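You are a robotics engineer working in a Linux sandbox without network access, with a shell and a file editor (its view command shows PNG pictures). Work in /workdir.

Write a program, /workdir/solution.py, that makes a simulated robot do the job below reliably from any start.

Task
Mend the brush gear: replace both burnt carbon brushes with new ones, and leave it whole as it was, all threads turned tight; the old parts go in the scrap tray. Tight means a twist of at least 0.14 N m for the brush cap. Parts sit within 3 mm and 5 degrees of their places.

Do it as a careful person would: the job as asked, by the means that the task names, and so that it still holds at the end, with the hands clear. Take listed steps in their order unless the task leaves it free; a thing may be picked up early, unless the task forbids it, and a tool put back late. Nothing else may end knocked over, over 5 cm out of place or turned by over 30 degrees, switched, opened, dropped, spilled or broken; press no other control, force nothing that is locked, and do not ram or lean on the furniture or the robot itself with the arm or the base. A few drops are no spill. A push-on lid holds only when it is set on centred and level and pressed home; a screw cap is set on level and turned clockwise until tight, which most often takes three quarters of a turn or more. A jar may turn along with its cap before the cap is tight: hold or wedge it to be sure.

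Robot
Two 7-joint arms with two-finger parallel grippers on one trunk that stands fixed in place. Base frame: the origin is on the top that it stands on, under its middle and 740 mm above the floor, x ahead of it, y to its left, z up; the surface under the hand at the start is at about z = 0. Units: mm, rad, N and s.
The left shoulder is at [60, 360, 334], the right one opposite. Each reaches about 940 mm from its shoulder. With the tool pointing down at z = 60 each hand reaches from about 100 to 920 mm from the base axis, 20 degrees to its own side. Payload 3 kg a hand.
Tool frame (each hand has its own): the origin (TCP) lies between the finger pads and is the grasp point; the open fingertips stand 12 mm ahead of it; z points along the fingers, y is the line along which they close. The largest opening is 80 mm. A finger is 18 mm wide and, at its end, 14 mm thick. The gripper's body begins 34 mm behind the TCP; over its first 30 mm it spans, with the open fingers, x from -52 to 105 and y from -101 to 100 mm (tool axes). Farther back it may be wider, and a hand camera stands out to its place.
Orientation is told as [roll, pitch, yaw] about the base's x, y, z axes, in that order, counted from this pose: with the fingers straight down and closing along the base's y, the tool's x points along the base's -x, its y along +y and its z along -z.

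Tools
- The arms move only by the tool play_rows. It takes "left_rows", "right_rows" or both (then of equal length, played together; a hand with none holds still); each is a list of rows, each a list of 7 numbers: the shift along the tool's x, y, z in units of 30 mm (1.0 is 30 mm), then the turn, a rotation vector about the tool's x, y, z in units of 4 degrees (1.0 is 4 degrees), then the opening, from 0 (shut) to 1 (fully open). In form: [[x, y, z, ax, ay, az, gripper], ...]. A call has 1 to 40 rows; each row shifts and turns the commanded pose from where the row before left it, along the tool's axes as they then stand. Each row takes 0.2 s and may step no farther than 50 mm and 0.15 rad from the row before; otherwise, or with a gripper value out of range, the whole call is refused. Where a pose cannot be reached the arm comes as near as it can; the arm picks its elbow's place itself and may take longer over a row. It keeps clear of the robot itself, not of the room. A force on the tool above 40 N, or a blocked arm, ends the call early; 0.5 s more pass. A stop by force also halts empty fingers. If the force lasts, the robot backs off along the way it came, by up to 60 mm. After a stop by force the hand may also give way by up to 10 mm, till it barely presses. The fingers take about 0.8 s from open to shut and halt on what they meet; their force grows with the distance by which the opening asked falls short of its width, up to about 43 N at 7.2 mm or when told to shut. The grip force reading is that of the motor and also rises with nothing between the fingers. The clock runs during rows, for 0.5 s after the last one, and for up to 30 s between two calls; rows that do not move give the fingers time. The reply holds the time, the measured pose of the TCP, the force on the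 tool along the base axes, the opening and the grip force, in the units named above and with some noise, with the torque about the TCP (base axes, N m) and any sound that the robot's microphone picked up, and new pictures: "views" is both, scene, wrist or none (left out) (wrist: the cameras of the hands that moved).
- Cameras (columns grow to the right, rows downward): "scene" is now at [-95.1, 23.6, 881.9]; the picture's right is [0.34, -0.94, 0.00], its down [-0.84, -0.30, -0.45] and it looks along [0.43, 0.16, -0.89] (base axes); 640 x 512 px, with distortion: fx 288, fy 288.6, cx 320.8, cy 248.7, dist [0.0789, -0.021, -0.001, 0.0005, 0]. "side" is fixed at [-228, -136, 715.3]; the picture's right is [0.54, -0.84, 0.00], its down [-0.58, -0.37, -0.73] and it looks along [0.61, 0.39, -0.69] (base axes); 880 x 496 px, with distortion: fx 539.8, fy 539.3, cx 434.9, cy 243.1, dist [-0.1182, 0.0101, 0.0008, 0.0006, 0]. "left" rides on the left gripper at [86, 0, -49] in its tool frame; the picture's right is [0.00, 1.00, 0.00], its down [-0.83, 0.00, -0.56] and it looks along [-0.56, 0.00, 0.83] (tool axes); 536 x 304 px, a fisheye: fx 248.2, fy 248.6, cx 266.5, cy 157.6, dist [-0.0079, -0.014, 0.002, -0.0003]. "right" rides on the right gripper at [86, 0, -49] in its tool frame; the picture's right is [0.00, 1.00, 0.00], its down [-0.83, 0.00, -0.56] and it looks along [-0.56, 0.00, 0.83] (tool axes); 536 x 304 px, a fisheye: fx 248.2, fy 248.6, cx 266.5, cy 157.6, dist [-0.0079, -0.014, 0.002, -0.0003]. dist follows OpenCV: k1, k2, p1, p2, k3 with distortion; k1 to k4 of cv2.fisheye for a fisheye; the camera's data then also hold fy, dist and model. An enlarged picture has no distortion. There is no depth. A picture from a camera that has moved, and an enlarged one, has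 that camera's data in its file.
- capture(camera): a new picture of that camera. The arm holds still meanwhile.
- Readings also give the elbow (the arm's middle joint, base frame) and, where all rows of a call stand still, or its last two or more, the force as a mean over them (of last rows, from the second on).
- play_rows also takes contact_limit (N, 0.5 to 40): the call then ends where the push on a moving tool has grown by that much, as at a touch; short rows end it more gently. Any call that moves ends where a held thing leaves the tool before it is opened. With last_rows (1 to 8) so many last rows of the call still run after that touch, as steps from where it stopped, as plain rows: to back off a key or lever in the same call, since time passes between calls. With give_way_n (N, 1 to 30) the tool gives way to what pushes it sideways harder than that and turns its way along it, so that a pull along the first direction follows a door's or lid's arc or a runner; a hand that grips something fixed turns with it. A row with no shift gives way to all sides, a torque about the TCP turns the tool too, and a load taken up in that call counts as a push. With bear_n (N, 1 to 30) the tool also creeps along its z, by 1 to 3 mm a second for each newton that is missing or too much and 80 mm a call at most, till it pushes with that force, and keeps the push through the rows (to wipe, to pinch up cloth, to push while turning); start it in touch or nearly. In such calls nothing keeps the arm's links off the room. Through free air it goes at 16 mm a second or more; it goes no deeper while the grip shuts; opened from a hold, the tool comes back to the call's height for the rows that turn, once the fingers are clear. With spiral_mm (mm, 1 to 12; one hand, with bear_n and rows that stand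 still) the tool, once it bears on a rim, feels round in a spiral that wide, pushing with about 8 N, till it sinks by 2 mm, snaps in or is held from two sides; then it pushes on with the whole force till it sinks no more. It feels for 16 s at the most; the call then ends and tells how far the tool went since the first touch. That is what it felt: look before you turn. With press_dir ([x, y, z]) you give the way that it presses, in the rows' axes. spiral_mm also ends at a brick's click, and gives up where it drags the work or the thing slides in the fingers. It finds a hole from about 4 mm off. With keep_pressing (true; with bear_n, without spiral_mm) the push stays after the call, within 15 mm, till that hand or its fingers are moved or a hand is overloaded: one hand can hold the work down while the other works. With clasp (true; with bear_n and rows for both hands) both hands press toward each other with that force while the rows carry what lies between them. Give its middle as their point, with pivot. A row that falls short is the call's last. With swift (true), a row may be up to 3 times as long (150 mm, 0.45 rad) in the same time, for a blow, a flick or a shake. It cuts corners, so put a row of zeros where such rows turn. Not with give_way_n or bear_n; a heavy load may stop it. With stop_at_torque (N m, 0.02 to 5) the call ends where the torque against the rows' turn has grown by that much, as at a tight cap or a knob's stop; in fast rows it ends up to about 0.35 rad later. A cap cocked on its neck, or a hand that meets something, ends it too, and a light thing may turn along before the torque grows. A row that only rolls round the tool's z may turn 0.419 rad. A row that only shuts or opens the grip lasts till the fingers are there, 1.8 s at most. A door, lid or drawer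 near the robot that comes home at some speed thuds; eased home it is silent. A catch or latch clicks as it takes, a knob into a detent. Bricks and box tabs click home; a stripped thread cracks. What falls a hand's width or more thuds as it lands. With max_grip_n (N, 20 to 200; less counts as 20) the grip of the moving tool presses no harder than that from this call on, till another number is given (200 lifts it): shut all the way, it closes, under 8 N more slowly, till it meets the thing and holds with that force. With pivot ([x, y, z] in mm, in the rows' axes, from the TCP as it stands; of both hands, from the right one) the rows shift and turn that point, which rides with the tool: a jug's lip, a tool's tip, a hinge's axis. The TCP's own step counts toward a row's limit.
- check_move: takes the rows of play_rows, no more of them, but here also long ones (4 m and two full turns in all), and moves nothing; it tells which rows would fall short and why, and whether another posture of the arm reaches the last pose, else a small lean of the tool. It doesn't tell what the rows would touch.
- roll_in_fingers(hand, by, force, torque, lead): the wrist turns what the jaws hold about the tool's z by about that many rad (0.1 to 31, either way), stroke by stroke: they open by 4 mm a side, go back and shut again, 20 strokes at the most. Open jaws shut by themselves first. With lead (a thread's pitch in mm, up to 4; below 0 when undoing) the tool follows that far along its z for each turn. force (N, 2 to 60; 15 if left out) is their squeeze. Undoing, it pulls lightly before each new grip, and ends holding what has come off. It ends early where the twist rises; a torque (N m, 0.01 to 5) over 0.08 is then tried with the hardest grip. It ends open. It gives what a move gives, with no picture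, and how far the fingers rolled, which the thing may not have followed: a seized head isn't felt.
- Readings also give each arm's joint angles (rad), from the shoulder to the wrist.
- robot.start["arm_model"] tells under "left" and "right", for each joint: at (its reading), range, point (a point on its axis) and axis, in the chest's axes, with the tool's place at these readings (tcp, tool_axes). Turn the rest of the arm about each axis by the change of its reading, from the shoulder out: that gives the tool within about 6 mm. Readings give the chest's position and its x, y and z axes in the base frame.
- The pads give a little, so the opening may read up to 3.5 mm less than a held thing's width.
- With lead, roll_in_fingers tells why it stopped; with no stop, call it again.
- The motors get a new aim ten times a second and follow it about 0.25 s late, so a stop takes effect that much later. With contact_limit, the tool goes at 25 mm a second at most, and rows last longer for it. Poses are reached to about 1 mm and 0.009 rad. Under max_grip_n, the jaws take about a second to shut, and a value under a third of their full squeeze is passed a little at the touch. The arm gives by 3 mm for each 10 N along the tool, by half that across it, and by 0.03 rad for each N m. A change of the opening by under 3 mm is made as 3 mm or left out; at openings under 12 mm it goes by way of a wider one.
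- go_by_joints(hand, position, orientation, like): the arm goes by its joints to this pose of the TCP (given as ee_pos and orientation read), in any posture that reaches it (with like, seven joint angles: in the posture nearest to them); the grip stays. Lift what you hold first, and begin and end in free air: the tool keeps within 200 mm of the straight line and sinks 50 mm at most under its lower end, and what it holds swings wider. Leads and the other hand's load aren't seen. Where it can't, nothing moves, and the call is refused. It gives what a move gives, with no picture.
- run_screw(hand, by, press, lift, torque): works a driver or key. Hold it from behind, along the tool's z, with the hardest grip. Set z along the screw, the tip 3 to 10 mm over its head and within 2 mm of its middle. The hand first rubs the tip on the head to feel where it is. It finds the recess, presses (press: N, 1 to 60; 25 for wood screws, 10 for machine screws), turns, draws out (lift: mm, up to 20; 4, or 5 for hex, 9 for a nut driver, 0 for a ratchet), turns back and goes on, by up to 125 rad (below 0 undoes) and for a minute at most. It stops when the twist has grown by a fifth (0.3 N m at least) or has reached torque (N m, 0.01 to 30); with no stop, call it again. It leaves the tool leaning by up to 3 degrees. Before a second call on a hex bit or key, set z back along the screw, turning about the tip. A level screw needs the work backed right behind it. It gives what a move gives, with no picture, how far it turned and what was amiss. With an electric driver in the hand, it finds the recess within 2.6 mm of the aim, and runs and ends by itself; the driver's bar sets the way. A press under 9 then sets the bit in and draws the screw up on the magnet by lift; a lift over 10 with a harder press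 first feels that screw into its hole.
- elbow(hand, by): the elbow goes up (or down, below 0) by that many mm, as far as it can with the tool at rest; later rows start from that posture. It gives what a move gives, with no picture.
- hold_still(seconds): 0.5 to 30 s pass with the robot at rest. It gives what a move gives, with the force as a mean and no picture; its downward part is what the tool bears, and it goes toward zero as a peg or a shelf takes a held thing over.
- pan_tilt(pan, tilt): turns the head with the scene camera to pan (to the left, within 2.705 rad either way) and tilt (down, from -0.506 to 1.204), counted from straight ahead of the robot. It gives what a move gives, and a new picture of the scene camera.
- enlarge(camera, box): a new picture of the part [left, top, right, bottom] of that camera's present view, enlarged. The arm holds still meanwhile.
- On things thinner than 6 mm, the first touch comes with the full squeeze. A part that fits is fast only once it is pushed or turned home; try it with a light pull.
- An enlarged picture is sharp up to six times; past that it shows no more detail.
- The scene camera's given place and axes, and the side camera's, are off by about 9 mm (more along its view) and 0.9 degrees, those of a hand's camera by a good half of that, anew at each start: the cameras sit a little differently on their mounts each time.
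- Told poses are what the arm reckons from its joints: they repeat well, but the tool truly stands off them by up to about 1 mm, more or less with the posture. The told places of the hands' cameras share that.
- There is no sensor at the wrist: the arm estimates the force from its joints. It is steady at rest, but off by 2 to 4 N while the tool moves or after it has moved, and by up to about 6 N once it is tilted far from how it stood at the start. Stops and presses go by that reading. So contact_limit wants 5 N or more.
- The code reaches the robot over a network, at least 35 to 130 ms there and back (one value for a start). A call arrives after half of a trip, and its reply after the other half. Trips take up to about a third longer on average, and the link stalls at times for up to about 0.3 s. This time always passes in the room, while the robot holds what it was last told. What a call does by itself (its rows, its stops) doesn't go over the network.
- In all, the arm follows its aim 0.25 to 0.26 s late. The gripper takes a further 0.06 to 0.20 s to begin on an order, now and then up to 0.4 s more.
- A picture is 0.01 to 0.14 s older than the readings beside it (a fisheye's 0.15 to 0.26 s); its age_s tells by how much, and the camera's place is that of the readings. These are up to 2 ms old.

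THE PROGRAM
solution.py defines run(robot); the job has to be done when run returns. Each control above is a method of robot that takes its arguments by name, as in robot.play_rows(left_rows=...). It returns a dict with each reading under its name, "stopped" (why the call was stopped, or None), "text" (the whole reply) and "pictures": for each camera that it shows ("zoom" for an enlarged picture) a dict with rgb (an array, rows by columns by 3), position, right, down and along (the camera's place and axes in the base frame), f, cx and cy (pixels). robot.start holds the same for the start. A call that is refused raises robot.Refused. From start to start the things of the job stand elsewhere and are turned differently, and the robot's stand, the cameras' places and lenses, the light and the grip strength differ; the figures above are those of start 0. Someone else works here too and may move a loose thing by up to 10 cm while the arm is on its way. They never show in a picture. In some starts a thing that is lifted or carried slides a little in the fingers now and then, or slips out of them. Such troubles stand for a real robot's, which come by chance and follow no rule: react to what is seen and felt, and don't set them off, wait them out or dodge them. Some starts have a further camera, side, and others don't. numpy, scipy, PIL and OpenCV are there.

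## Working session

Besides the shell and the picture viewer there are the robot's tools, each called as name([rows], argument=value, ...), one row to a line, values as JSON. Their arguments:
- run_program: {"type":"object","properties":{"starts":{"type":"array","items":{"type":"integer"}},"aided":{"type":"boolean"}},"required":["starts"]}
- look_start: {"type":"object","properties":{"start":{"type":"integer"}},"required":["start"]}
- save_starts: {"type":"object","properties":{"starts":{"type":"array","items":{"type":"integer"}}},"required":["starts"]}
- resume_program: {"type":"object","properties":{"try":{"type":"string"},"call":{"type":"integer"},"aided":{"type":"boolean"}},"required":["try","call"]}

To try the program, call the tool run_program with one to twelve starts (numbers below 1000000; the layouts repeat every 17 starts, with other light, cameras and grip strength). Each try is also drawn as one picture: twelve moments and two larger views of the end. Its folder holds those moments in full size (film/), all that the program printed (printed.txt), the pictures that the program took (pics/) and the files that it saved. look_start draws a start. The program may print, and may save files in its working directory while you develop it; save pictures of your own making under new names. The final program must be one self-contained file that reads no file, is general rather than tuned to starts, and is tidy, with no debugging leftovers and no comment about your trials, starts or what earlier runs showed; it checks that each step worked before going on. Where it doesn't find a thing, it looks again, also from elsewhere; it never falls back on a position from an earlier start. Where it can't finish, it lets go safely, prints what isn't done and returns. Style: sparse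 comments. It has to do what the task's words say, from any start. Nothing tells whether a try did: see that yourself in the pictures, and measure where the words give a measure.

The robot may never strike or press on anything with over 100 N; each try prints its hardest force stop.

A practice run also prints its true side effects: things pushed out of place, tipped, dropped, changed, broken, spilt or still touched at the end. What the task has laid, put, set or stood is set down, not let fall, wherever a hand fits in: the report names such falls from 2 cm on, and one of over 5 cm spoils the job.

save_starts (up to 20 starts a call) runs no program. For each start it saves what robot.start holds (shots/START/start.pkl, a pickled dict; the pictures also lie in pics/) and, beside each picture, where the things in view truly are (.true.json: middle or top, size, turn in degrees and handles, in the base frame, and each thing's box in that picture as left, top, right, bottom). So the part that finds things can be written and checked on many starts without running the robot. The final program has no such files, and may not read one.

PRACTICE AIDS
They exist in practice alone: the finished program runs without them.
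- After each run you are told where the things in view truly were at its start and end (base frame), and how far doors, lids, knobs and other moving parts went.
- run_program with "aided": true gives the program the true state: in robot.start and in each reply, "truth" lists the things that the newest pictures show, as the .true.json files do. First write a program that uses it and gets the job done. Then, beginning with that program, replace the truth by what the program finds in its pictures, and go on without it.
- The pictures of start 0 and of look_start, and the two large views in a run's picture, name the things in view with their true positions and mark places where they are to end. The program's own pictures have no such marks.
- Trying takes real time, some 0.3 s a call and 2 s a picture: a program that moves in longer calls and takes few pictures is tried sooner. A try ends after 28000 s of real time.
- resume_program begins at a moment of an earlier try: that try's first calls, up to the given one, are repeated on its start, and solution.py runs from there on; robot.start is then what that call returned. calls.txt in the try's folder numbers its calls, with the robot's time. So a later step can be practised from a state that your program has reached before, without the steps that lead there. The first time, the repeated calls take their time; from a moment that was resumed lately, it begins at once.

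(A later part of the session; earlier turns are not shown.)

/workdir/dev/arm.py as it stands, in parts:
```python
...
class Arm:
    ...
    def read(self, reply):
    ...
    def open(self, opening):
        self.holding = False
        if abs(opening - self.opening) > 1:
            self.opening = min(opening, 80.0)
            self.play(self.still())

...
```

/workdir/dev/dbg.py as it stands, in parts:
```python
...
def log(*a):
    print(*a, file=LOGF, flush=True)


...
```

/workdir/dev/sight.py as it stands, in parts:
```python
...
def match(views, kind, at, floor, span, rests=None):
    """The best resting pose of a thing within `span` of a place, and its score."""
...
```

run_program(starts=[182,183,184,185,186,187,188,189,190,191])

```text
start 182: the program ran to its end; ended at 885 s after 571 calls; force stops 0; side effects: none; picture: runs/080_start182/film.png
truly, at the start (base frame, mm): new carbon brush middle [296.0, 248.0, 23.0], turned 165.0 degrees; new carbon brush middle [406.0, 158.0, 6.0], turned 85.0 degrees; brush guard middle [290.0, 64.0, 104.0], turned -135.0 degrees; scrap top [484.0, 214.0, 4.0], turned -146.0 degrees; leaflet middle [561.0, -9.0, 133.0], turned -127.0 degrees; yellow coil middle [523.0, 460.0, 12.0], turned -116.0 degrees; blue coil middle [590.0, 392.0, 12.0], turned -139.0 degrees; hand nut middle [633.0, 315.0, 8.0], turned -135.0 degrees; scrap tray middle [484.0, 214.0, 15.0], turned -146.0 degrees; red coil middle [654.0, 463.0, 12.0], turned -155.0 degrees; blue coil middle [590.0, 534.0, 12.0], turned -150.0 degrees; connection board middle [721.0, 368.0, 9.0], turned -135.0 degrees
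truly, at the end (base frame, mm): new carbon brush middle [265.0, 39.0, 81.0], turned -135.0 degrees; new carbon brush middle [315.0, 89.0, 81.0], turned -135.0 degrees; brush guard middle [290.0, 64.0, 104.0], turned -135.0 degrees; burnt carbon brush middle [463.0, 201.0, 14.0], turned 145.0 degrees; scrap top [484.0, 215.0, 4.0], turned -146.0 degrees; leaflet middle [561.0, -9.0, 133.0], turned -127.0 degrees; scrap tray middle [484.0, 215.0, 15.0], turned -146.0 degrees
test drop unscrewing cap 2 [264.  40. 135.]
LOST a part has slipped from the fingers
lost brush cap [263.5  40.4 130. ] yaw-27.2 z[ -0.   0. 100.] 290.7
found brush cap [264.   41.1 100. ] yaw45.0 z[  0.   0. 100.] 318.3
test drop scrapping burnt brush 1 [415. 166. 150.]
LOST a part has slipped from the fingers
lost burnt brush [415.4 165.4 130.1] yaw44.9 z[  1.  -1. 100.] 372.2
found burnt brush [388.2 177.6  10. ] yaw-4.4 z[  -8. -100.    0.] 418.1
LOST a brush cap is not in its place
lost brush cap [250. 202.  14.] yaw-109.4 z[  0.   0. 100.] 622.4
found brush cap [193.  209.9  14. ] yaw175.7 z[  0.   0. 100.] 643.0
test drop screwing on cap 1 [224. 178. 142.]
LOST a part has slipped from the fingers
lost brush cap [224.2 177.6 136.4] yaw-114.4 z[ -0.  -0. 100.] 662.1
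found brush cap [213.  196.5  14. ] yaw-176.9 z[  0.   0. 100.] 678.6
end 884.8

start 183: the program ran to its end; ended at 1040 s after 695 calls; force stops 1, the hardest at 40 N; side effects: none; picture: runs/080_start183/film.png
truly, at the start (base frame, mm): new carbon brush middle [327.0, 311.0, 23.0], turned 62.0 degrees; new carbon brush middle [430.0, 430.0, 23.0], turned 156.0 degrees; brush guard middle [290.0, 64.0, 104.0], turned -135.0 degrees; scrap top [462.0, 209.0, 4.0], turned -146.0 degrees; leaflet middle [558.0, -40.0, 133.0], turned -144.0 degrees; yellow coil middle [523.0, 460.0, 12.0], turned -116.0 degrees; blue coil middle [590.0, 392.0, 12.0], turned -139.0 degrees; blue coil middle [590.0, 534.0, 12.0], turned -150.0 degrees; red coil middle [654.0, 463.0, 12.0], turned -155.0 degrees; hand nut middle [633.0, 315.0, 8.0], turned -135.0 degrees; scrap tray middle [462.0, 209.0, 15.0], turned -146.0 degrees; connection board middle [721.0, 368.0, 9.0], turned -135.0 degrees
truly, at the end (base frame, mm): new carbon brush middle [315.0, 88.0, 81.0], turned 45.0 degrees; new carbon brush middle [265.0, 39.0, 81.0], turned -135.0 degrees; brush guard middle [290.0, 64.0, 104.0], turned -135.0 degrees; burnt carbon brush middle [442.0, 194.0, 27.0], turned -135.0 degrees; burnt carbon brush middle [485.0, 222.0, 27.0], turned -135.0 degrees; scrap top [462.0, 209.0, 4.0], turned -146.0 degrees; leaflet middle [558.0, -40.0, 133.0], turned -144.0 degrees; scrap tray middle [462.0, 209.0, 15.0], turned -146.0 degrees
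test drop scrapping burnt brush 1 [315.  87. 145.]
LOST a part has slipped from the fingers
lost burnt brush [315.   86.8 123.4] yaw45.2 z[  0.  -0. 100.] 240.5
found burnt brush [315.4  86.7  83. ] yaw45.0 z[  0.   0. 100.] 260.4
LOST a part has slipped from the fingers
lost new brush [417.8 401.2 141.3] yaw160.4 z[  0.   0. 100.] 362.1
found new brush [431.1 429.5  23. ] yaw157.9 z[  0.   0. 100.] 365.6
MISS brush cap
test drop screwing on cap 1 [268. 239. 137.]
LOST a part has slipped from the fingers
lost brush cap [268.2 237.8 132. ] yaw150.5 z[ -0.  -0. 100.] 428.4
found brush cap [339.9 340.7  14. ] yaw179.6 z[  0.   0. 100.] 453.1
test drop putting the guard back [291.  64. 183.]
LOST a part has slipped from the fingers
lost guard [290.4  62.9 146.8] yaw45.1 z[  0.   0. 100.] 887.6
found guard [165.  228.6  23.5] yaw48.1 z[ 74. -67.   0.] 912.2
end 1039.5

start 184: the program ran to its end; ended at 1024 s after 693 calls; force stops 1, the hardest at 40 N; side effects: none; picture: runs/080_start184/film.png
truly, at the start (base frame, mm): new carbon brush middle [399.0, 200.0, 6.0], turned -172.0 degrees; new carbon brush middle [164.0, 131.0, 23.0], turned 95.0 degrees; brush guard middle [290.0, 64.0, 104.0], turned -135.0 degrees; scrap top [495.0, 240.0, 4.0], turned -128.0 degrees; leaflet middle [612.0, 7.0, 133.0], turned -143.0 degrees; yellow coil middle [523.0, 460.0, 12.0], turned -116.0 degrees; blue coil middle [590.0, 392.0, 12.0], turned -139.0 degrees; blue coil middle [590.0, 534.0, 12.0], turned -150.0 degrees; red coil middle [654.0, 463.0, 12.0], turned -155.0 degrees; hand nut middle [633.0, 315.0, 8.0], turned -135.0 degrees; scrap tray middle [495.0, 240.0, 15.0], turned -128.0 degrees; connection board middle [721.0, 368.0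, 9.0], turned -135.0 degrees
truly, at the end (base frame, mm): new carbon brush middle [315.0, 88.0, 81.0], turned 45.0 degrees; new carbon brush middle [265.0, 39.0, 81.0], turned 45.0 degrees; brush cap middle [315.0, 88.0, 94.0], turned 30.0 degrees; brush cap middle [166.0, -389.0, 19.0], turned 7.0 degrees; brush guard middle [396.0, 20.0, 25.0], turned -141.0 degrees; burnt carbon brush middle [481.0, 218.0, 27.0], turned -135.0 degrees; burnt carbon brush middle [512.0, 261.0, 27.0], turned -135.0 degrees; scrap top [495.0, 240.0, 4.0], turned -128.0 degrees; scrap tray middle [495.0, 240.0, 15.0], turned -128.0 degrees; leaflet middle [613.0, 7.0, 133.0], turned -143.0 degrees
test drop taking off the guard [322. -85. 180.]
LOST a part has slipped from the fingers
lost guard [321.7 -85.4 142.2] yaw44.9 z[ -0.   0. 100.] 118.1
found guard [394.   24.3  19.4] yaw39.1 z[  0.   0. 100.] 187.1
test drop unscrewing cap 2 [ 303. -104.  138.]
LOST a part has slipped from the fingers
lost brush cap [ 303.8 -104.2  131.9] yaw-127.3 z[ -1.   0. 100.] 315.9
found brush cap [-83.1 642.7  18.8] yaw-143.5 z[-80. -59.   0.] 484.2
test drop fitting new brush 1 [254. 193. 130.]
LOST a part has slipped from the fingers
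lost new brush [254.3 195.5 121.9] yaw-90.0 z[   0. -100.    0.] 605.2
found new brush [248.7 204.9   6. ] yaw-97.7 z[-13. -99.   0.] 642.8
test drop fitting new brush 2 [251.  54. 156.]
LOST a part has slipped from the fingers
lost new brush [250.9  54.  135.6] yaw52.3 z[ -0.   0. 100.] 760.0
found new brush [233.5  71.6  31. ] yaw63.3 z[  0.   0. 100.] 779.1
test drop screwing on cap 1 [305. 306. 143.]
LOST a part has slipped from the fingers
lost brush cap [305.7 306.3 135.4] yaw-26.6 z[  0.  -0. 100.] 864.8
found brush cap [304.4 353.2  14. ] yaw-0.1 z[  0.   0. 100.] 883.7
Stopped: the hand cannot get at a brush cap. Not done: screwing on cap 2, putting the guard back, taking the hand away.

start 185: the program ran to its end; ended at 709 s after 485 calls; force stops 0; side effects: none; picture: runs/080_start185/film.png
truly, at the start (base frame, mm): new carbon brush middle [382.0, -24.0, 23.0], turned -84.0 degrees; new carbon brush middle [241.0, 256.0, 23.0], turned 0.0 degrees; brush guard middle [290.0, 64.0, 104.0], turned -135.0 degrees; scrap top [490.0, 194.0, 4.0], turned -147.0 degrees; leaflet middle [556.0, -63.0, 133.0], turned -142.0 degrees; scrap tray middle [490.0, 194.0, 15.0], turned -147.0 degrees; blue coil middle [590.0, 392.0, 12.0], turned -139.0 degrees; yellow coil middle [523.0, 460.0, 12.0], turned -116.0 degrees; hand nut middle [633.0, 315.0, 8.0], turned -135.0 degrees; red coil middle [654.0, 463.0, 12.0], turned -155.0 degrees; blue coil middle [590.0, 534.0, 12.0], turned -150.0 degrees; connection board middle [721.0, 368.0, 9.0], turned -135.0 degrees
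truly, at the end (base frame, mm): new carbon brush middle [315.0, 88.0, 81.0], turned 45.0 degrees; new carbon brush middle [265.0, 39.0, 81.0], turned 45.0 degrees; brush cap middle [315.0, 88.0, 94.0], turned -6.0 degrees; brush guard middle [199.0, 199.0, 30.0], turned -174.0 degrees; burnt carbon brush middle [469.0, 181.0, 27.0], turned -135.0 degrees; burnt carbon brush middle [512.0, 210.0, 27.0], turned -135.0 degrees; scrap top [491.0, 194.0, 4.0], turned -147.0 degrees; scrap tray middle [491.0, 194.0, 15.0], turned -147.0 degrees; leaflet middle [556.0, -63.0, 133.0], turned -142.0 degrees
test drop unscrewing cap 1 [315.  89. 136.]
LOST a part has slipped from the fingers
lost brush cap [315.2  88.8 129.4] yaw-29.6 z[  0.  -0. 100.] 136.1
found brush cap [315.3  88.4 100. ] yaw45.3 z[  0.   0. 100.] 158.5
test drop unscrewing cap 2 [266.  -5. 139.]
LOST a part has slipped from the fingers
lost brush cap [266.5  -4.2 132.8] yaw-59.5 z[ -1.  -0. 100.] 240.5
found brush cap [-67.9 -17.3  18.8] yaw20.4 z[-11. -99.   0.] 308.9
test drop fitting new brush 2 [245. 218. 156.]
LOST a part has slipped from the fingers
lost new brush [244.9 217.8 134.7] yaw6.4 z[ -0.  -0. 100.] 444.5
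found new brush [241.6 290.5  10. ] yaw2.7 z[ -5. 100.   0.] 487.3
Stopped: the hand cannot get at a brush cap. Not done: screwing on cap 2, putting the guard back, taking the hand away.

start 186: the program ran to its end; ended at 651 s after 439 calls; force stops 1, the hardest at 50 N; side effects: none; picture: runs/080_start186/film.png
truly, at the start (base frame, mm): new carbon brush middle [154.0, 131.0, 23.0], turned -133.0 degrees; new carbon brush middle [326.0, -24.0, 23.0], turned 0.0 degrees; brush guard middle [290.0, 64.0, 104.0], turned -135.0 degrees; scrap top [487.0, 162.0, 4.0], turned -129.0 degrees; leaflet middle [539.0, -44.0, 133.0], turned -135.0 degrees; scrap tray middle [487.0, 162.0, 15.0], turned -129.0 degrees; blue coil middle [590.0, 392.0, 12.0], turned -139.0 degrees; yellow coil middle [523.0, 460.0, 12.0], turned -116.0 degrees; hand nut middle [633.0, 315.0, 8.0], turned -135.0 degrees; red coil middle [654.0, 463.0, 12.0], turned -155.0 degrees; blue coil middle [590.0, 534.0, 12.0], turned -150.0 degrees
truly, at the end (base frame, mm): new carbon brush middle [265.0, 38.0, 81.0], turned -135.0 degrees; new carbon brush middle [315.0, 88.0, 81.0], turned 45.0 degrees; brush guard middle [290.0, 64.0, 104.0], turned -135.0 degrees; burnt carbon brush middle [471.0, 141.0, 27.0], turned -135.0 degrees; burnt carbon brush middle [504.0, 182.0, 27.0], turned -135.0 degrees; scrap top [487.0, 163.0, 4.0], turned -129.0 degrees; leaflet middle [539.0, -44.0, 133.0], turned -135.0 degrees; scrap tray middle [487.0, 163.0, 15.0], turned -129.0 degrees
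test drop unscrewing cap 1 [312.  88. 137.]
LOST a part has slipped from the fingers
lost brush cap [311.5  87.7 130.4] yaw-29.5 z[  0.   0. 100.] 140.6
found brush cap [312.5  88.4 100. ] yaw45.0 z[  0.   0. 100.] 163.5
test drop unscrewing cap 2 [ 268. -105.   48.]
CLINGS
CLINGS
test drop fitting new brush 1 [307. -14. 147.]
LOST a part has slipped from the fingers
lost new brush [307.3 -13.8 125.2] yaw16.0 z[  0.   0. 100.] 351.6
found new brush [323.7 -24.9  23. ] yaw1.6 z[  0.   0. 100.] 372.1
end 650.8

start 187: the program ran to its end; ended at 351 s after 225 calls; force stops 0; side effects: none; picture: runs/080_start187/film.png
truly, at the start (base frame, mm): new carbon brush middle [179.0, 134.0, 23.0], turned -106.0 degrees; new carbon brush middle [239.0, 246.0, 23.0], turned 113.0 degrees; brush guard middle [290.0, 64.0, 104.0], turned -135.0 degrees; scrap top [456.0, 192.0, 4.0], turned 151.0 degrees; leaflet middle [568.0, -24.0, 133.0], turned -127.0 degrees; yellow coil middle [523.0, 460.0, 12.0], turned -116.0 degrees; blue coil middle [590.0, 392.0, 12.0], turned -139.0 degrees; blue coil middle [590.0, 534.0, 12.0], turned -150.0 degrees; red coil middle [654.0, 463.0, 12.0], turned -155.0 degrees; hand nut middle [633.0, 315.0, 8.0], turned -135.0 degrees; scrap tray middle [456.0, 192.0, 15.0], turned 151.0 degrees; connection board middle [721.0, 368.0, 9.0], turned -135.0 degrees
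truly, at the end (base frame, mm): new carbon brush middle [179.0, 134.0, 23.0], turned -106.0 degrees; new carbon brush middle [239.0, 246.0, 23.0], turned 113.0 degrees; brush cap middle [214.0, 184.0, 14.0], turned 74.0 degrees; brush cap middle [304.0, 327.0, 14.0], turned 133.0 degrees; brush guard middle [284.0, -105.0, 30.0], turned -135.0 degrees; burnt carbon brush middle [479.0, 179.0, 27.0], turned -134.0 degrees; burnt carbon brush middle [282.0, 271.0, 6.0], turned 30.0 degrees; scrap top [456.0, 192.0, 4.0], turned 151.0 degrees; scrap tray middle [456.0, 192.0, 15.0], turned 151.0 degrees; yellow coil middle [523.0, 460.0, 12.0], turned -116.0 degrees; blue coil middle [590.0, 392.0, 12.0], turned -139.0 degrees; hand nut middle [633.0, 315.0, 8.0], turned -135.0 degrees; leaflet middle [568.0, -24.0, 133.0], turned -127.0 degrees
test drop scrapping burnt brush 2 [456. 192. 150.]
LOST a part has slipped from the fingers
lost burnt brush [455.9 192.  129.2] yaw44.7 z[  0.  -0. 100.] 279.5
found burnt brush [486.7 219.1  14. ] yaw-38.1 z[62. 79.  0.] 315.2
Stopped: there is no room to set a burnt brush down. Not done: scrapping burnt brush 2, fitting new brush 1, fitting new brush 2, screwing on cap 1, screwing on cap 2, putting the guard back, taking the hand away.

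start 188: the program ran to its end; ended at 637 s after 490 calls; force stops 1, the hardest at 40 N; side effects: none; picture: runs/080_start188/film.png
truly, at the start (base frame, mm): new carbon brush middle [231.0, 426.0, 23.0], turned 59.0 degrees; new carbon brush middle [340.0, 293.0, 23.0], turned 44.0 degrees; brush guard middle [325.0, 99.0, 104.0], turned -135.0 degrees; scrap top [487.0, 224.0, 4.0], turned -30.0 degrees; leaflet middle [639.0, 59.0, 133.0], turned -130.0 degrees; yellow coil middle [559.0, 495.0, 12.0], turned -116.0 degrees; scrap tray middle [487.0, 224.0, 15.0], turned -30.0 degrees; blue coil middle [626.0, 428.0, 12.0], turned -139.0 degrees; blue coil middle [626.0, 569.0, 12.0], turned -150.0 degrees
truly, at the end (base frame, mm): new carbon brush middle [300.0, 74.0, 81.0], turned 45.0 degrees; new carbon brush middle [350.0, 124.0, 81.0], turned 45.0 degrees; brush cap middle [350.0, 124.0, 94.0], turned 51.0 degrees; brush cap middle [6.0, 243.0, 19.0], turned -98.0 degrees; brush guard middle [305.0, 259.0, 30.0], turned -115.0 degrees; burnt carbon brush middle [510.0, 212.0, 27.0], turned -135.0 degrees; burnt carbon brush middle [464.0, 237.0, 27.0], turned -135.0 degrees; scrap top [487.0, 224.0, 4.0], turned -30.0 degrees; scrap tray middle [487.0, 224.0, 15.0], turned -30.0 degrees; leaflet middle [639.0, 59.0, 133.0], turned -130.0 degrees; yellow coil middle [559.0, 495.0, 12.0], turned -116.0 degrees; blue coil middle [626.0, 428.0, 12.0], turned -139.0 degrees
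test drop screwing on cap 1 [200. 142. 142.]
LOST a part has slipped from the fingers
lost brush cap [199.9 142.  136.1] yaw-170.9 z[  0.  -0. 100.] 364.1
found brush cap [177.7 143.5  14. ] yaw177.9 z[  0.   0. 100.] 385.0
test drop screwing on cap 2 [298.  72. 142.]
LOST a part has slipped from the fingers
lost brush cap [298.5  72.  135.7] yaw-118.7 z[ -0.  -0. 100.] 503.5
found brush cap [ 20.5 239.2  18.8] yaw112.3 z[-38.  93.   0.] 566.4
Stopped: the hand cannot get at a brush cap. Not done: screwing on cap 2, putting the guard back, taking the hand away.

start 189: the program ran to its end; ended at 1102 s after 1078 calls; force stops 1, the hardest at 40 N; side effects: none; picture: runs/080_start189/film.png
truly, at the start (base frame, mm): new carbon brush middle [259.0, 173.0, 23.0], turned 34.0 degrees; new carbon brush middle [384.0, 428.0, 23.0], turned -92.0 degrees; brush guard middle [325.0, 99.0, 104.0], turned -135.0 degrees; scrap top [512.0, 263.0, 4.0], turned 54.0 degrees; leaflet middle [550.0, -36.0, 133.0], turned -120.0 degrees; scrap tray middle [512.0, 263.0, 15.0], turned 54.0 degrees; yellow coil middle [559.0, 495.0, 12.0], turned -116.0 degrees; blue coil middle [626.0, 428.0, 12.0], turned -139.0 degrees
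truly, at the end (base frame, mm): new carbon brush middle [350.0, 124.0, 81.0], turned 45.0 degrees; new carbon brush middle [300.0, 74.0, 81.0], turned -135.0 degrees; brush cap middle [170.0, 326.0, 14.0], turned -122.0 degrees; brush cap middle [307.0, -105.0, 14.0], turned -133.0 degrees; brush guard middle [143.0, 59.0, 30.0], turned -135.0 degrees; burnt carbon brush middle [498.0, 240.0, 27.0], turned -135.0 degrees; burnt carbon brush middle [521.0, 271.0, 27.0], turned -175.0 degrees; scrap top [512.0, 263.0, 4.0], turned 54.0 degrees; leaflet middle [550.0, -36.0, 133.0], turned -120.0 degrees; scrap tray middle [512.0, 263.0, 15.0], turned 54.0 degrees
test drop taking off the guard [324.  97. 176.]
LOST a part has slipped from the fingers
lost guard [324.3  97.2 140.1] yaw45.1 z[ -0.  -0. 100.] 79.2
found guard [324.5  97.9  93.4] yaw45.1 z[  0.   0. 100.] 95.7
slid new brush 356.8
MISS new brush
test drop fitting new brush 2 [299.  74. 157.]
LOST a part has slipped from the fingers
lost new brush [299.9  73.9 135.4] yaw-134.9 z[ -1.  -0. 100.] 389.6
found new brush [397.3 -55.4   6. ] yaw135.7 z[-72.  70.   0.] 408.0
slid new brush 527.3
MISS new brush
test drop screwing on cap 1 [334. 149. 143.]
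LOST a part has slipped from the fingers
lost brush cap [334.4 148.4 136.6] yaw-135.5 z[ -1.  -0. 100.] 576.3
found brush cap [168.8 325.   14. ] yaw176.0 z[  0.   0. 100.] 598.3
CLINGS
LOST the fingers cannot get round a brush cap
lost brush cap [168.6 325.   14. ] yaw-180.0 z[  0.   0. 100.] 854.4
found brush cap [169.4 324.5  14. ] yaw177.7 z[  0.   0. 100.] 890.8
Stopped: the hand cannot get at a brush cap. Not done: screwing on cap 1, screwing on cap 2, putting the guard back, taking the hand away.

start 190: the program ran to its end; ended at 480 s after 345 calls; force stops 0; side effects: none; picture: runs/080_start190/film.png
truly, at the start (base frame, mm): new carbon brush middle [94.0, 56.0, 23.0], turned -133.0 degrees; new carbon brush middle [189.0, 81.0, 23.0], turned 163.0 degrees; brush guard middle [219.0, -7.0, 104.0], turned -135.0 degrees; scrap top [369.0, 123.0, 4.0], turned 135.0 degrees; leaflet middle [510.0, -24.0, 133.0], turned -135.0 degrees; blue coil middle [520.0, 322.0, 12.0], turned -139.0 degrees; hand nut middle [562.0, 244.0, 8.0], turned -135.0 degrees; yellow coil middle [453.0, 389.0, 12.0], turned -116.0 degrees; red coil middle [583.0, 392.0, 12.0], turned -155.0 degrees; scrap tray middle [369.0, 123.0, 15.0], turned 135.0 degrees; connection board middle [651.0, 297.0, 9.0], turned -135.0 degrees; blue coil middle [520.0, 463.0, 12.0], turned -150.0 degrees
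truly, at the end (base frame, mm): new carbon brush middle [108.0, 44.0, 23.0], turned -158.0 degrees; new carbon brush middle [244.0, 18.0, 81.0], turned -135.0 degrees; brush cap middle [429.0, 220.0, 14.0], turned -154.0 degrees; brush guard middle [178.0, 148.0, 30.0], turned -155.0 degrees; burnt carbon brush middle [390.0, 104.0, 27.0], turned -135.0 degrees; burnt carbon brush middle [354.0, 142.0, 27.0], turned -135.0 degrees; scrap top [369.0, 124.0, 4.0], turned 135.0 degrees; scrap tray middle [369.0, 124.0, 15.0], turned 135.0 degrees; leaflet middle [510.0, -24.0, 133.0], turned -135.0 degrees; hand nut middle [562.0, 244.0, 8.0], turned -135.0 degrees; blue coil middle [520.0, 322.0, 12.0], turned -139.0 degrees; yellow coil middle [453.0, 389.0, 12.0], turned -116.0 degrees
test drop taking off the guard [220.  -7. 177.]
LOST a part has slipped from the fingers
lost guard [219.5  -6.7 140.2] yaw45.1 z[ -0.  -0. 100.] 88.0
found guard [219.   -6.   95.4] yaw45.0 z[  0.   0. 100.] 109.4
test drop unscrewing cap 1 [305. 328. 138.]
LOST a part has slipped from the fingers
lost brush cap [305.1 327.8 132.3] yaw-26.0 z[ -0.  -0. 100.] 191.7
found brush cap [146.2 516.4  14. ] yaw-4.3 z[  0.   0. 100.] 206.4
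test drop fitting new brush 2 [129.  26. 156.]
LOST a part has slipped from the fingers
lost new brush [129.   26.1 135.1] yaw-16.3 z[ -0.  -1. 100.] 396.0
found new brush [108.3  44.9  23. ] yaw22.6 z[  0.   0. 100.] 428.0
Stopped: row 1 steps farther than a row can; nothing moved. Not done: fitting new brush 2, screwing on cap 1, screwing on cap 2, putting the guard back, taking the hand away.

start 191: the program ran to its end; ended at 959 s after 702 calls; force stops 0; side effects: none; picture: runs/080_start191/film.png
truly, at the start (base frame, mm): new carbon brush middle [225.0, 216.0, 23.0], turned -112.0 degrees; new carbon brush middle [255.0, 184.0, 23.0], turned 30.0 degrees; brush guard middle [325.0, 99.0, 104.0], turned -135.0 degrees; scrap top [485.0, 221.0, 4.0], turned 169.0 degrees; leaflet middle [596.0, 25.0, 133.0], turned -140.0 degrees; scrap tray middle [485.0, 221.0, 15.0], turned 169.0 degrees
truly, at the end (base frame, mm): new carbon brush middle [300.0, 74.0, 81.0], turned -135.0 degrees; new carbon brush middle [350.0, 124.0, 81.0], turned 45.0 degrees; brush guard middle [325.0, 99.0, 104.0], turned -135.0 degrees; burnt carbon brush middle [512.0, 216.0, 27.0], turned -135.0 degrees; burnt carbon brush middle [460.0, 227.0, 27.0], turned -135.0 degrees; scrap top [485.0, 221.0, 4.0], turned 169.0 degrees; scrap tray middle [485.0, 221.0, 15.0], turned 169.0 degrees; leaflet middle [596.0, 25.0, 133.0], turned -140.0 degrees
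test drop taking off the guard [326.  99. 176.]
LOST a part has slipped from the fingers
lost guard [325.8  99.1 139.4] yaw45.1 z[  0.   0. 100.] 79.1
found guard [326.2  99.4  95.4] yaw45.0 z[  0.   0. 100.] 96.0
test drop unscrewing cap 1 [351. 124. 136.]
LOST a part has slipped from the fingers
lost brush cap [351.  125.  130.5] yaw-31.2 z[ -0.  -0. 100.] 177.2
found brush cap [350.8 125.  100. ] yaw45.0 z[  0.   0. 100.] 199.8
test drop unscrewing cap 2 [303. 202. 137.]
LOST a part has slipped from the fingers
lost brush cap [303.3 201.6 131.6] yaw-29.3 z[ -0.  -0. 100.] 297.4
found brush cap [359.9  62.7  92.8] yaw-174.3 z[36. 93.  0.] 319.9
test drop screwing on cap 1 [344. 136. 142.]
LOST a part has slipped from the fingers
lost brush cap [344.8 136.5 136.1] yaw51.2 z[ -0.  -0. 100.] 517.9
found brush cap [183.  329.6  14. ] yaw0.6 z[  0.   0. 100.] 540.4
end 958.6
```

```bash
cd /workdir; python - <<'Y'
import glob,re,collections
n=0;c=collections.Counter()
for f in sorted(glob.glob('runs/0[4-8]*/log.txt')):
    L=open(f).read().split('\n')
    if not any('STEP finding' in l for l in L) or not any('STEP screwing on cap 1' in l for l in L): continue
    n+=1
    for i,l in enumerate(L):
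        if 'LOST a part has slipped' in l and not any('TEST DROP' in x for x in L[i-3:i]):
            a=[x for x in L[i:i+4] if x.startswith('LOST')]
            b=[x for x in L[i:] if x.startswith('FOUND')]
            k=re.match(r'LOST ([a-z ]+)',a[0])[1]
            c[k]+=1
            if 'cap' in k: print(f[5:-8],a[0][:45],'->',b[0][15:45] if b else None)
print(n,c)
Y
echo; tail -32 runs/080_start190/log.txt | cut -c1-200 | head -30
```

```text
052_start83 LOST brush cap [ 267.1 -102.7  115.6] yaw-144 ->  [ 58.2 -39.6  18.8] yaw40.8 z
075_start174 LOST brush cap [286.2 256.1 131.8] yaw-31.4 z ->  [172.3 332.   14. ] yaw-2.3 z
94 Counter({'new brush ': 6, 'brush cap ': 2, 'guard ': 2, 'burnt brush ': 1})

    self.fetch(thing, lean)
    ~~~~~~~~~~^^^^^^^^^^^^^
  File "solution.py", line 1602, in fetch
    if not (self.pick_up(thing) if upright(thing.pose) else self.turn_up(thing)):
            ~~~~~~~~~~~~^^^^^^^
  File "solution.py", line 1565, in pick_up
    if self.take(thing, grips):
       ~~~~~~~~~^^^^^^^^^^^^^^
  File "solution.py", line 1401, in take
    if not self.follow(path):
           ~~~~~~~~~~~^^^^^^
  File "solution.py", line 1210, in follow
    self.arm.reach(*path, within=within)
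    ~~~~~~~~~~~~~~^^^^^^^^^^^^^^^^^^^^^^
  File "solution.py", line 889, in reach
    if stopped := self.play(stretch):
                  ~~~~~~~~~^^^^^^^^^
  File "solution.py", line 1080, in _stress
    return _play(self, rows, **options)
  File "solution.py", line 840, in play
    stopped = self.read(self.robot.play_rows(**{self.side + "_rows": part}, **options))["stopped"]
                        ~~~~~~~~~~~~~~~~~~~~^^^^^^^^^^^^^^^^^^^^^^^^^^^^^^^^^^^^^^^^^^
  File "solution.py", line 1054, in call
    r = f(**k)
           ~~~~~~~~~~~~^^
Refused: row 1 steps farther than a row can; nothing moved
```

```bash
cd /workdir; grep -n "FOUND burnt" -A40 runs/080_start187/log.txt | cut -c1-200 | head -48; echo; grep -n "burnt" runs/080_start182/log.txt | grep -v seed | cut -c1-170
```

```text
200:FOUND burnt brush [486.7 219.1  14. ] yaw-38.1 z[62. 79.  0.]  
201-NOTE review scrap tray [455.2 192.8   0. ] 0.8258328937544728
202-NOTE grips 110
203-  t321.0 n5 p[479.2 209.8  65.1] y51.9 p-0.0 w36.2 f[-1.1  1.6 -0.1] tz-0.01 e[ 206. -108.  482.] j-0.2,0.2,0.8 
204-GLANCE 206 burnt brush [486.7 219.1  14. ] yaw-38.1 z[62. 79.  0.] -> [490.1 218.   10. ] yaw50.5 z[64. 77.  0.] 0.29 
205-  t323.8 n4 p[482.6 208.7  47.3] y50.5 p-0.0 w36.2 f[-1.1 -0.2  0.2] tz0.18 e[ 210. -104.  471.] j-0.2,0.2,0.8 {'contact_limit': 12}
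206-  t326.0 n7 p[482.6 209.   17.2] y50.5 p-0.0 w36.2 f[-0.6  0.2  0. ] tz0.17 e[215. -98. 452.] j-0.2,0.2,0.7 {'contact_limit': 12}
207-  t327.4 n2 p[482.6 208.9  17.1] y50.5 p-0.0 w19.6 f[-0.5  0.1  0. ] tz0.18 e[215. -98. 452.] j-0.2,0.2,0.8 {'max_grip_n': 200}
208-  t329.5 n7 p[482.3 208.5  54.1] y50.5 p-0.0 w19.4 f[ 0.2  1.2 -1.1] tz0.04 e[ 207. -104.  475.] j-0.2,0.2,0.8 
209-  t331.0 n4 p[482.9 208.7 151.4] y50.5 p-0.0 w19.4 f[ 0.1  1.4 -0.6] tz0.15 e[ 193. -129.  523.] j-0.2,0.2,0.9 
210-  t332.4 n4 p[455.8 192.8 150.9] y50.5 p-0.0 w19.4 f[ 0.5  1.2 -0.8] tz0.2 e[ 179. -141.  545.] j-0.2,0.2,0.9 
211-GLANCE 215 scrap tray [455.2 192.8   0. ] yaw150.7 z[  0.   0. 100.] -> [455.  193.4   0. ] yaw150.8 z[  0.   0. 100.] 0.84 
212-Traceback (most recent call last):
213-  File "solution.py", line 1930, in run
214-    step()
215-    ~~~~^^
216-  File "solution.py", line 1801, in scrap
217-    self.insist(brush, attempt)
218-    ~~~~~~~~~~~^^^^^^^^^^^^^^^^
219-  File "solution.py", line 1614, in insist
220-    return action()
221-  File "solution.py", line 1797, in attempt
222-    self.park(None, self.as_held(), [(3 * math.dist(at, best), self.tray.pose(at)) for at in places])
223-    ~~~~~~~~~^^^^^^^^^^^^^^^^^^^^^^^^^^^^^^^^^^^^^^^^^^^^^^^^^^^^^^^^^^^^^^^^^^^^^^^^^^^^^^^^^^^^^^^^
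224-  File "solution.py", line 1536, in park
225-    raise Trouble(f"there is no room to set a {self.held.kind.name} down")
226-<run_path>.Trouble: there is no room to set a burnt brush down
227-
228-  t338.9 n5 p[275.2 269.7 150.7] y30.5 p0.3 w19.4 f[-0.8  2.1 -2.3] tz0.17 e[ 107. -123.  554.] j-0.2,0.2,0.8 
229-  t340.5 n5 p[276.3 269.3  40.8] y30.5 p0.3 w19.4 f[ 0.6 -0.7 -1.3] tz0.03 e[115. -84. 500.] j-0.2,0.3,0.7 
230-  t341.9 n4 p[275.9 268.8  25.4] y30.5 p0.3 w19.4 f[ 0.  -0.8 -1.2] tz0.07 e[117. -79. 491.] j-0.2,0.3,0.6 {'contact_limit': 8}
231-  t344.6 n17 p[275.5 268.5  13. ] y30.5 p0.3 w19.4 f[ 0.5 -0.3  1.1] tz0.14 e[118. -76. 484.] j-0.2,0.3,0.6 {'contact_limit': 6} stopped in row 11 (right hand): the force on the tool changed by as
232-  t345.6 n1 p[275.5 268.5  12.9] y30.5 p0.3 w37.4 f[ 0.4 -0.4  0.7] tz0.14 e[118. -76. 484.] j-0.2,0.3,0.6 
233-  t346.7 n2 p[275.5 268.5  52.9] y30.5 p0.3 w37.4 f[-0.5  1.5  0.2] tz0.18 e[115. -89. 508.] j-0.2,0.2,0.7 
234-  t347.9 n1 p[275.4 268.4  52.8] y30.5 p0.3 w55.4 f[-0.3  1.4  0.4] tz0.18 e[115. -89. 508.] j-0.2,0.2,0.7 
235-  t350.7 n11 p[275.2 268.8 260. ] y30.5 p0.3 w55.4 f[-0.7  0.9 -0.5] tz0.04 e[ 100. -158.  588.] j-0.3,0.1,1.1 

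211:STEP scrapping burnt brush 1 351.2 call 214
217:SITS 222 burnt brush [ 0.7 -0.2  4. ] 0.65 0.31 [314.8  89.9  85. ] 
223:NOTE TEST DROP ('scrapping burnt brush 1', 'burnt brush') [414.9 165.9 150.2]
227:LOST burnt brush [415.4 165.4 130.1] yaw44.9 z[  1.  -1. 100.]  
265:GLANCE 252 burnt brush [388.4 177.8  10. ] yaw-4.2 z[  -7. -100.    0.] -> [388.2 177.6  10. ] yaw-4.4 z[  -8. -100.    0.] 0.65 
266:FOUND burnt brush [388.2 177.6  10. ] yaw-4.4 z[  -8. -100.    0.]  
271:GLANCE 255 burnt brush [388.2 177.6  10. ] yaw-4.4 z[  -8. -100.    0.] -> [388.2 177.2  10. ] yaw-4.5 z[  -8. -100.    0.] 0.57 
285:GLANCE 273 burnt brush [462.1 201.   14. ] yaw-34.5 z[-57. -82.  -0.] -> [462.3 203.2  14. ] yaw-34.7 z[-57. -82.   0.] 0.42 
286:STEP scrapping burnt brush 2 448.9 call 273
291:SITS 279 burnt brush [0.2 0.3 4. ] 0.51 0.26 [264.9  40.9  85. ] 
304:GLANCE 295 burnt brush [506.3 230.1  27. ] yaw45.0 z[ -0.   0. 100.] -> [507.2 232.5  27. ] yaw44.5 z[  0.   0. 100.] 0.48 
```

```bash
cd /workdir; grep -n "Traceback" -B14 runs/080_start190/log.txt | cut -c1-330; grep -n "FOUND brush cap" -A300 runs/080_start189/log.txt | grep -v "short\|SHUN" | grep -A9 "GLANCE" | cut -c1-250 | head -50
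```

```text
279-    short [([108.0, 45.0, 44.0], 23, 0)] row 3 (row 3: the arm would meet the robot's body; short by 42.0 mm and 0.0 rad; no clear posture reaches the last pose from here; it does with the tool turned by [-0.244, 0.105, 0.0] rad about the base axes)
280-    short [([108.0, 45.0, 44.0], 23, 0)] row 5 (row 5: the arm would meet the robot's body; short by 42.0 mm and 0.0 rad; no clear posture reaches the last pose from here; it does with the tool turned by [-0.244, 0.105, 0.0] rad about the base axes)
281-    short [([108.0, 45.0, 44.0], 293, 0)] row 9 (row 9: the arm would meet the robot's body; short by 25.0 mm and 0.0 rad; no clear posture reaches the last pose from here; it does with the tool turned by [-0.105, 0.244, 0.0] rad about the base axes)
282-    short [([108.0, 45.0, 44.0], 293, 0)] row 9, 10, 11 (row 9: joint 1, 2 at its end (1 is at the shoulder); short by 28.0 mm and 0.0 rad; no clear posture reaches the last pose from here; it does with the tool turned by [-0.105, 0.244, 0.0] rad about the base axes)
283-  t459.4 n6 p[232.3  36.4 200. ] y70.3 p-0.3 w80.0 f[ 0.1  0.8 -1.5] tz-0.03 e[  61. -316.  658.] j0.4,0.1,0.7 
284-  t461.2 n6 p[232.4  36.2 200.7] y117.9 p-0.3 w80.0 f[-1.4 -0.5 -1.3] tz-0.04 e[  64. -317.  658.] j0.3,0.1,0.7 
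285-  t462.9 n5 p[232.6  36.1 200.3] y157.6 p-0.2 w80.0 f[-0.4 -0.1 -0.2] tz0.07 e[  67. -317.  658.] j0.3,0.1,0.7 
286-  t464.6 n5 p[232.4  36.1 199.9] y197.3 p-0.1 w80.0 f[-0.6 -0.1 -0.8] tz-0.01 e[  68. -318.  658.] j0.2,0.0,0.7 
287-  t466.2 n5 p[232.7  36.1 199.8] y237.0 p-0.1 w80.0 f[ 0.   0.  -0.3] tz0.06 e[  70. -318.  658.] j0.2,0.0,0.7 
288-  t468.0 n5 p[232.6  35.8 200.3] y276.7 p-0.0 w80.0 f[ 0.   1.5 -1.4] tz0.08 e[  84. -325.  658.] j-0.2,-0.0,0.7 
289-  t469.9 n5 p[232.6  35.8 200. ] y292.6 p0.0 w80.0 f[ 0.3 -0.1 -0.8] tz0.0 e[ 162. -359.  644.] j-1.2,-0.4,0.7 
290-  t476.3 n0 p[211.5  41.3 167.1] y283.2 p-5.4 w80.0 f[-1.6  0.2 -0.9] tz-0.07 e[ 333. -376.  513.] j1.5,-0.9,1.2 SHUN the right forearm leant on something, up to 42 N stopped (right hand): the arm was blocked (forearm on something outside)
291-    short [([108.0, 45.0, 44.0], 293, 0)] row 3 (row 3: the arm would meet the robot's body; short by 27.0 mm and 0.0 rad; no clear posture reaches the last pose from here; it does with the tool turned by [-0.105, 0.244, 0.0] rad about the base axes)
292-    short [([108.0, 45.0, 44.0], 293, 0)] row 6 (row 6: the arm would meet the robot's body; short by 27.0 mm and 0.0 rad; no clear posture reaches the last pose from here; it does with the tool turned by [-0.105, 0.244, 0.0] rad about the base axes)
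293:Traceback (most recent call last):
651-GLANCE 728 brush cap [304. 310.  14.] yaw-29.0 z[  0.   0. 100.] -> [301.9 309.1  14. ] yaw-0.2 z[  0.   0. 100.] 0.60 
652-  t814.1 n4 p[301.3 309.6  50.4] y-4.9 p-0.0 w61.5 f[ 0.  -0.2  0. ] tz0.1 e[ 206. -100.  467.] j0.3,-0.3,0.8 {'contact_limit': 12}
653-  t816.0 n7 p[302.3 308.6  20.2] y-4.9 p-0.0 w61.5 f[ 1.1  1.4 -0.8] tz0.12 e[209. -93. 449.] j0.3,-0.4,0.8 {'contact_limit': 12}
654-  t817.9 n2 p[302.2 308.6  20.1] y-4.9 p-0.0 w37.2 f[ 0.1  0.9 -0.1] tz0.06 e[209. -93. 449.] j0.3,-0.4,0.8 {'max_grip_n': 200}
655-  t821.0 n3 p[302.2 308.7  31.7] y-4.9 p-0.0 w37.0 f[ 0.7  1.6 -0.8] tz0.06 e[208. -96. 456.] j0.3,-0.3,0.8 
656-  t822.6 n5 p[302.5 266.6 138. ] y-4.9 p-0.0 w37.0 f[ 0.6  1.5 -2.1] tz0.17 e[ 194. -147.  543.] j0.3,-0.3,0.8 
657-  t824.1 n5 p[303.7  60.7 138.7] y-4.9 p-0.1 w37.0 f[-0.3  1.2  0. ] tz0.22 e[ 146. -259.  633.] j0.4,-0.1,0.5 
658-  t825.7 n5 p[ 304.5 -104.2  138.3] y-4.9 p-0.1 w37.0 f[ 0.4  0.7 -0.6] tz0.07 e[  66. -325.  659.] j0.3,0.1,0.4 
659-  t827.0 n4 p[ 304.  -104.3   48.8] y-4.9 p-0.1 w37.0 f[-0.7  1.6 -1. ] tz0.27 e[ 175. -275.  627.] j0.2,-0.3,0.1 
660-  t828.6 n5 p[ 304.1 -103.7   31.7] y-4.9 p-0.1 w37.0 f[ 0.3  0.6 -1.3] tz0.3 e[ 190. -260.  616.] j0.1,-0.4,0.1 {'contact_limit': 8}
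--
903-GLANCE 1014 guard [160.   76.   19.4] yaw45.1 z[  0.   0. 100.] -> [160.4  76.4  19.4] yaw44.9 z[  0.   0. 100.] 0.74 
904-  t1034.3 n3 p[160.9  77.2  86.3] y44.9 p-0.0 w38.1 f[ 0.   0.6 -0.8] tz0.21 e[ 137. -225.  621.] j0.5,-0.3,0.4 {'contact_limit': 12}
905-  t1036.3 n7 p[160.5  77.2  55.5] y44.9 p-0.0 w38.1 f[ 0.8  0.2 -0.6] tz0.14 e[ 152. -202.  605.] j0.4,-0.4,0.3 {'contact_limit': 12}
906-  t1037.6 n2 p[160.2  77.1  56.6] y44.9 p-0.0 w13.5 f[-0.3 -1.8  5.4] tz0.21 e[ 151. -203.  606.] j0.4,-0.4,0.3 {'max_grip_n': 200}
907-  t1041.2 n3 p[159.9  77.   67.8] y44.9 p-0.0 w13.5 f[-0.3  0.5 -2.1] tz0.19 e[ 146. -212.  612.] j0.4,-0.4,0.3 
908-  t1043.9 n6 p[143.   57.8  84.9] y44.9 p-0.0 w13.5 f[ 0.2  1.3 -1.2] tz0.13 e[ 126. -233.  628.] j0.5,-0.3,0.3 
909-  t1045.5 n5 p[141.4  58.7  68.5] y44.9 p-0.0 w13.5 f[ 0.4  0.6 -1. ] tz0.14 e[ 135. -219.  619.] j0.4,-0.4,0.3 {'contact_limit': 8}
910-  t1048.1 n16 p[141.9  58.9  56.7] y44.9 p-0.0 w13.5 f[0.1 0.1 0.4] tz0.24 e[ 141. -209.  612.] j0.4,-0.5,0.3 {'contact_limit': 6} stopped in row 11 (right hand): the force on the tool changed by as much as was asked
911-  t1049.1 n1 p[142.6  57.9  56.4] y44.9 p-0.0 w31.5 f[0.5 0.7 0.2] tz0.28 e[ 141. -210.  612.] j0.4,-0.5,0.3 
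912-  t1050.3 n3 p[142.8  57.6  96.9] y44.9 p-0.0 w31.5 f[ 0.9  0.2 -1.2] tz0.26 e[ 118. -243.  633.] j0.5,-0.3,0.4 
--
924-GLANCE 1039 guard [142.   58.   19.4] yaw44.9 z[  0.   0. 100.] -> [142.4  57.9  19.4] yaw45.3 z[  0.   0. 100.] 0.77 
925-  t1060.6 n4 p[142.1  57.4  85.8] y45.3 p-0.0 w38.5 f[ 0.2  1.1 -1.8] tz0.23 e[ 130. -235.  628.] j0.6,-0.4,0.3 {'contact_limit': 12}
926-  t1062.3 n6 p[142.4  58.2  56.2] y45.3 p-0.0 w38.5 f[-0.1  1.4 -1.6] tz0.15 e[ 148. -211.  611.] j0.4,-0.5,0.3 {'contact_limit': 12}
927-  t1063.7 n2 p[142.4  58.2  56.1] y45.3 p-0.0 w13.5 f[-0.3  1.1 -1.4] tz0.15 e[ 148. -211.  611.] j0.4,-0.5,0.3 {'max_grip_n': 200}
928-  t1066.4 n3 p[142.4  58.5  67.8] y45.3 p-0.0 w13.5 f[ 1.   1.3 -1.8] tz-0.02 e[ 142. -220.  617.] j0.5,-0.5,0.3 
929-  t1068.7 n4 p[142.3  58.3  84.1] y45.3 p-0.1 w13.5 f[-0.6  0.7 -2.4] tz0.1 e[ 132. -234.  626.] j0.6,-0.4,0.3 
930-  t1070.2 n5 p[141.8  58.2  68.3] y45.3 p-0.1 w13.5 f[ 0.1  0.4 -1. ] tz0.13 e[ 142. -221.  618.] j0.5,-0.4,0.3 {'contact_limit': 8}
931-  t1073.1 n17 p[142.5  58.2  56.1] y45.3 p-0.1 w13.5 f[0.7 0.7 0.5] tz-0.01 e[ 148. -211.  611.] j0.4,-0.5,0.3 {'contact_limit': 6} stopped in row 12 (right hand): the force on the tool changed by as much as was asked
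932-  t1074.0 n1 p[142.5  58.2  56. ] y45.3 p-0.1 w31.5 f[ 0.3  0.7 -0.6] tz0.01 e[ 148. -211.  611.] j0.4,-0.5,0.3 
933-  t1075.0 n2 p[142.7  57.7  96.4] y45.3 p-0.1 w31.5 f[ 0.2  1.  -1.6] tz0.13 e[ 123. -243.  633.] j0.6,-0.3,0.4 
--
937-GLANCE 1055 guard [142.   58.   19.4] yaw45.3 z[  0.   0. 100.] -> [142.5  57.6  19.4] yaw45.5 z[  0.   0. 100.] 0.76 
938-  t1079.2 n4 p[142.3  57.3  85.3] y45.5 p-0.0 w38.5 f[ 0.   0.9 -1.2] tz0.26 e[ 131. -235.  627.] j0.6,-0.4,0.3 {'contact_limit': 12}
939-  t1081.0 n6 p[143.1  57.4  55.8] y45.5 p-0.0 w38.5 f[1.1 1.  0.3] tz0.21 e[ 149. -211.  611.] j0.4,-0.5,0.3 {'contact_limit': 12}
940-  t1082.3 n2 p[143.1  57.4  55.8] y45.5 p-0.0 w13.5 f[1.1 1.  0.6] tz0.2 e[ 149. -211.  611.] j0.4,-0.5,0.3 {'max_grip_n': 200}
941-  t1086.0 n3 p[143.2  57.6  68.3] y45.5 p-0.0 w13.5 f[ 0.4  0.5 -1.8] tz0.26 e[ 142. -221.  618.] j0.5,-0.5,0.3 
942-  t1088.7 n6 p[141.7  58.5  83.5] y45.5 p-0.1 w13.5 f[ 0.3  0.7 -1.5] tz0.04 e[ 133. -233.  626.] j0.6,-0.4,0.3 
943-  t1090.0 n4 p[142.3  58.1  68.2] y45.5 p-0.1 w13.5 f[ 0.5  0.6 -2. ] tz0.19 e[ 142. -221.  618.] j0.5,-0.5,0.3 {'contact_limit': 8}
944-  t1092.9 n17 p[143.1  58.6  56.1] y45.5 p-0.1 w13.5 f[ 1.1  0.2 -1.6] tz0.05 e[ 149. -211.  611.] j0.4,-0.5,0.3 {'contact_limit': 6} stopped in row 12 (right hand): the force on the tool changed by as much as was asked
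945-  t1094.0 n1 p[142.7  58.3  56. ] y45.5 p-0.1 w31.5 f[ 0.5  0.1 -1.7] tz0.04 e[ 148. -211.  611.] j0.4,-0.5,0.3 
946-  t1095.0 n2 p[142.4  57.9  95.8] y45.5 p-0.1 w31.5 f[ 1.   0.2 -2.1] tz0.14 e[ 123. -243.  632.] j0.6,-0.3,0.4 
```

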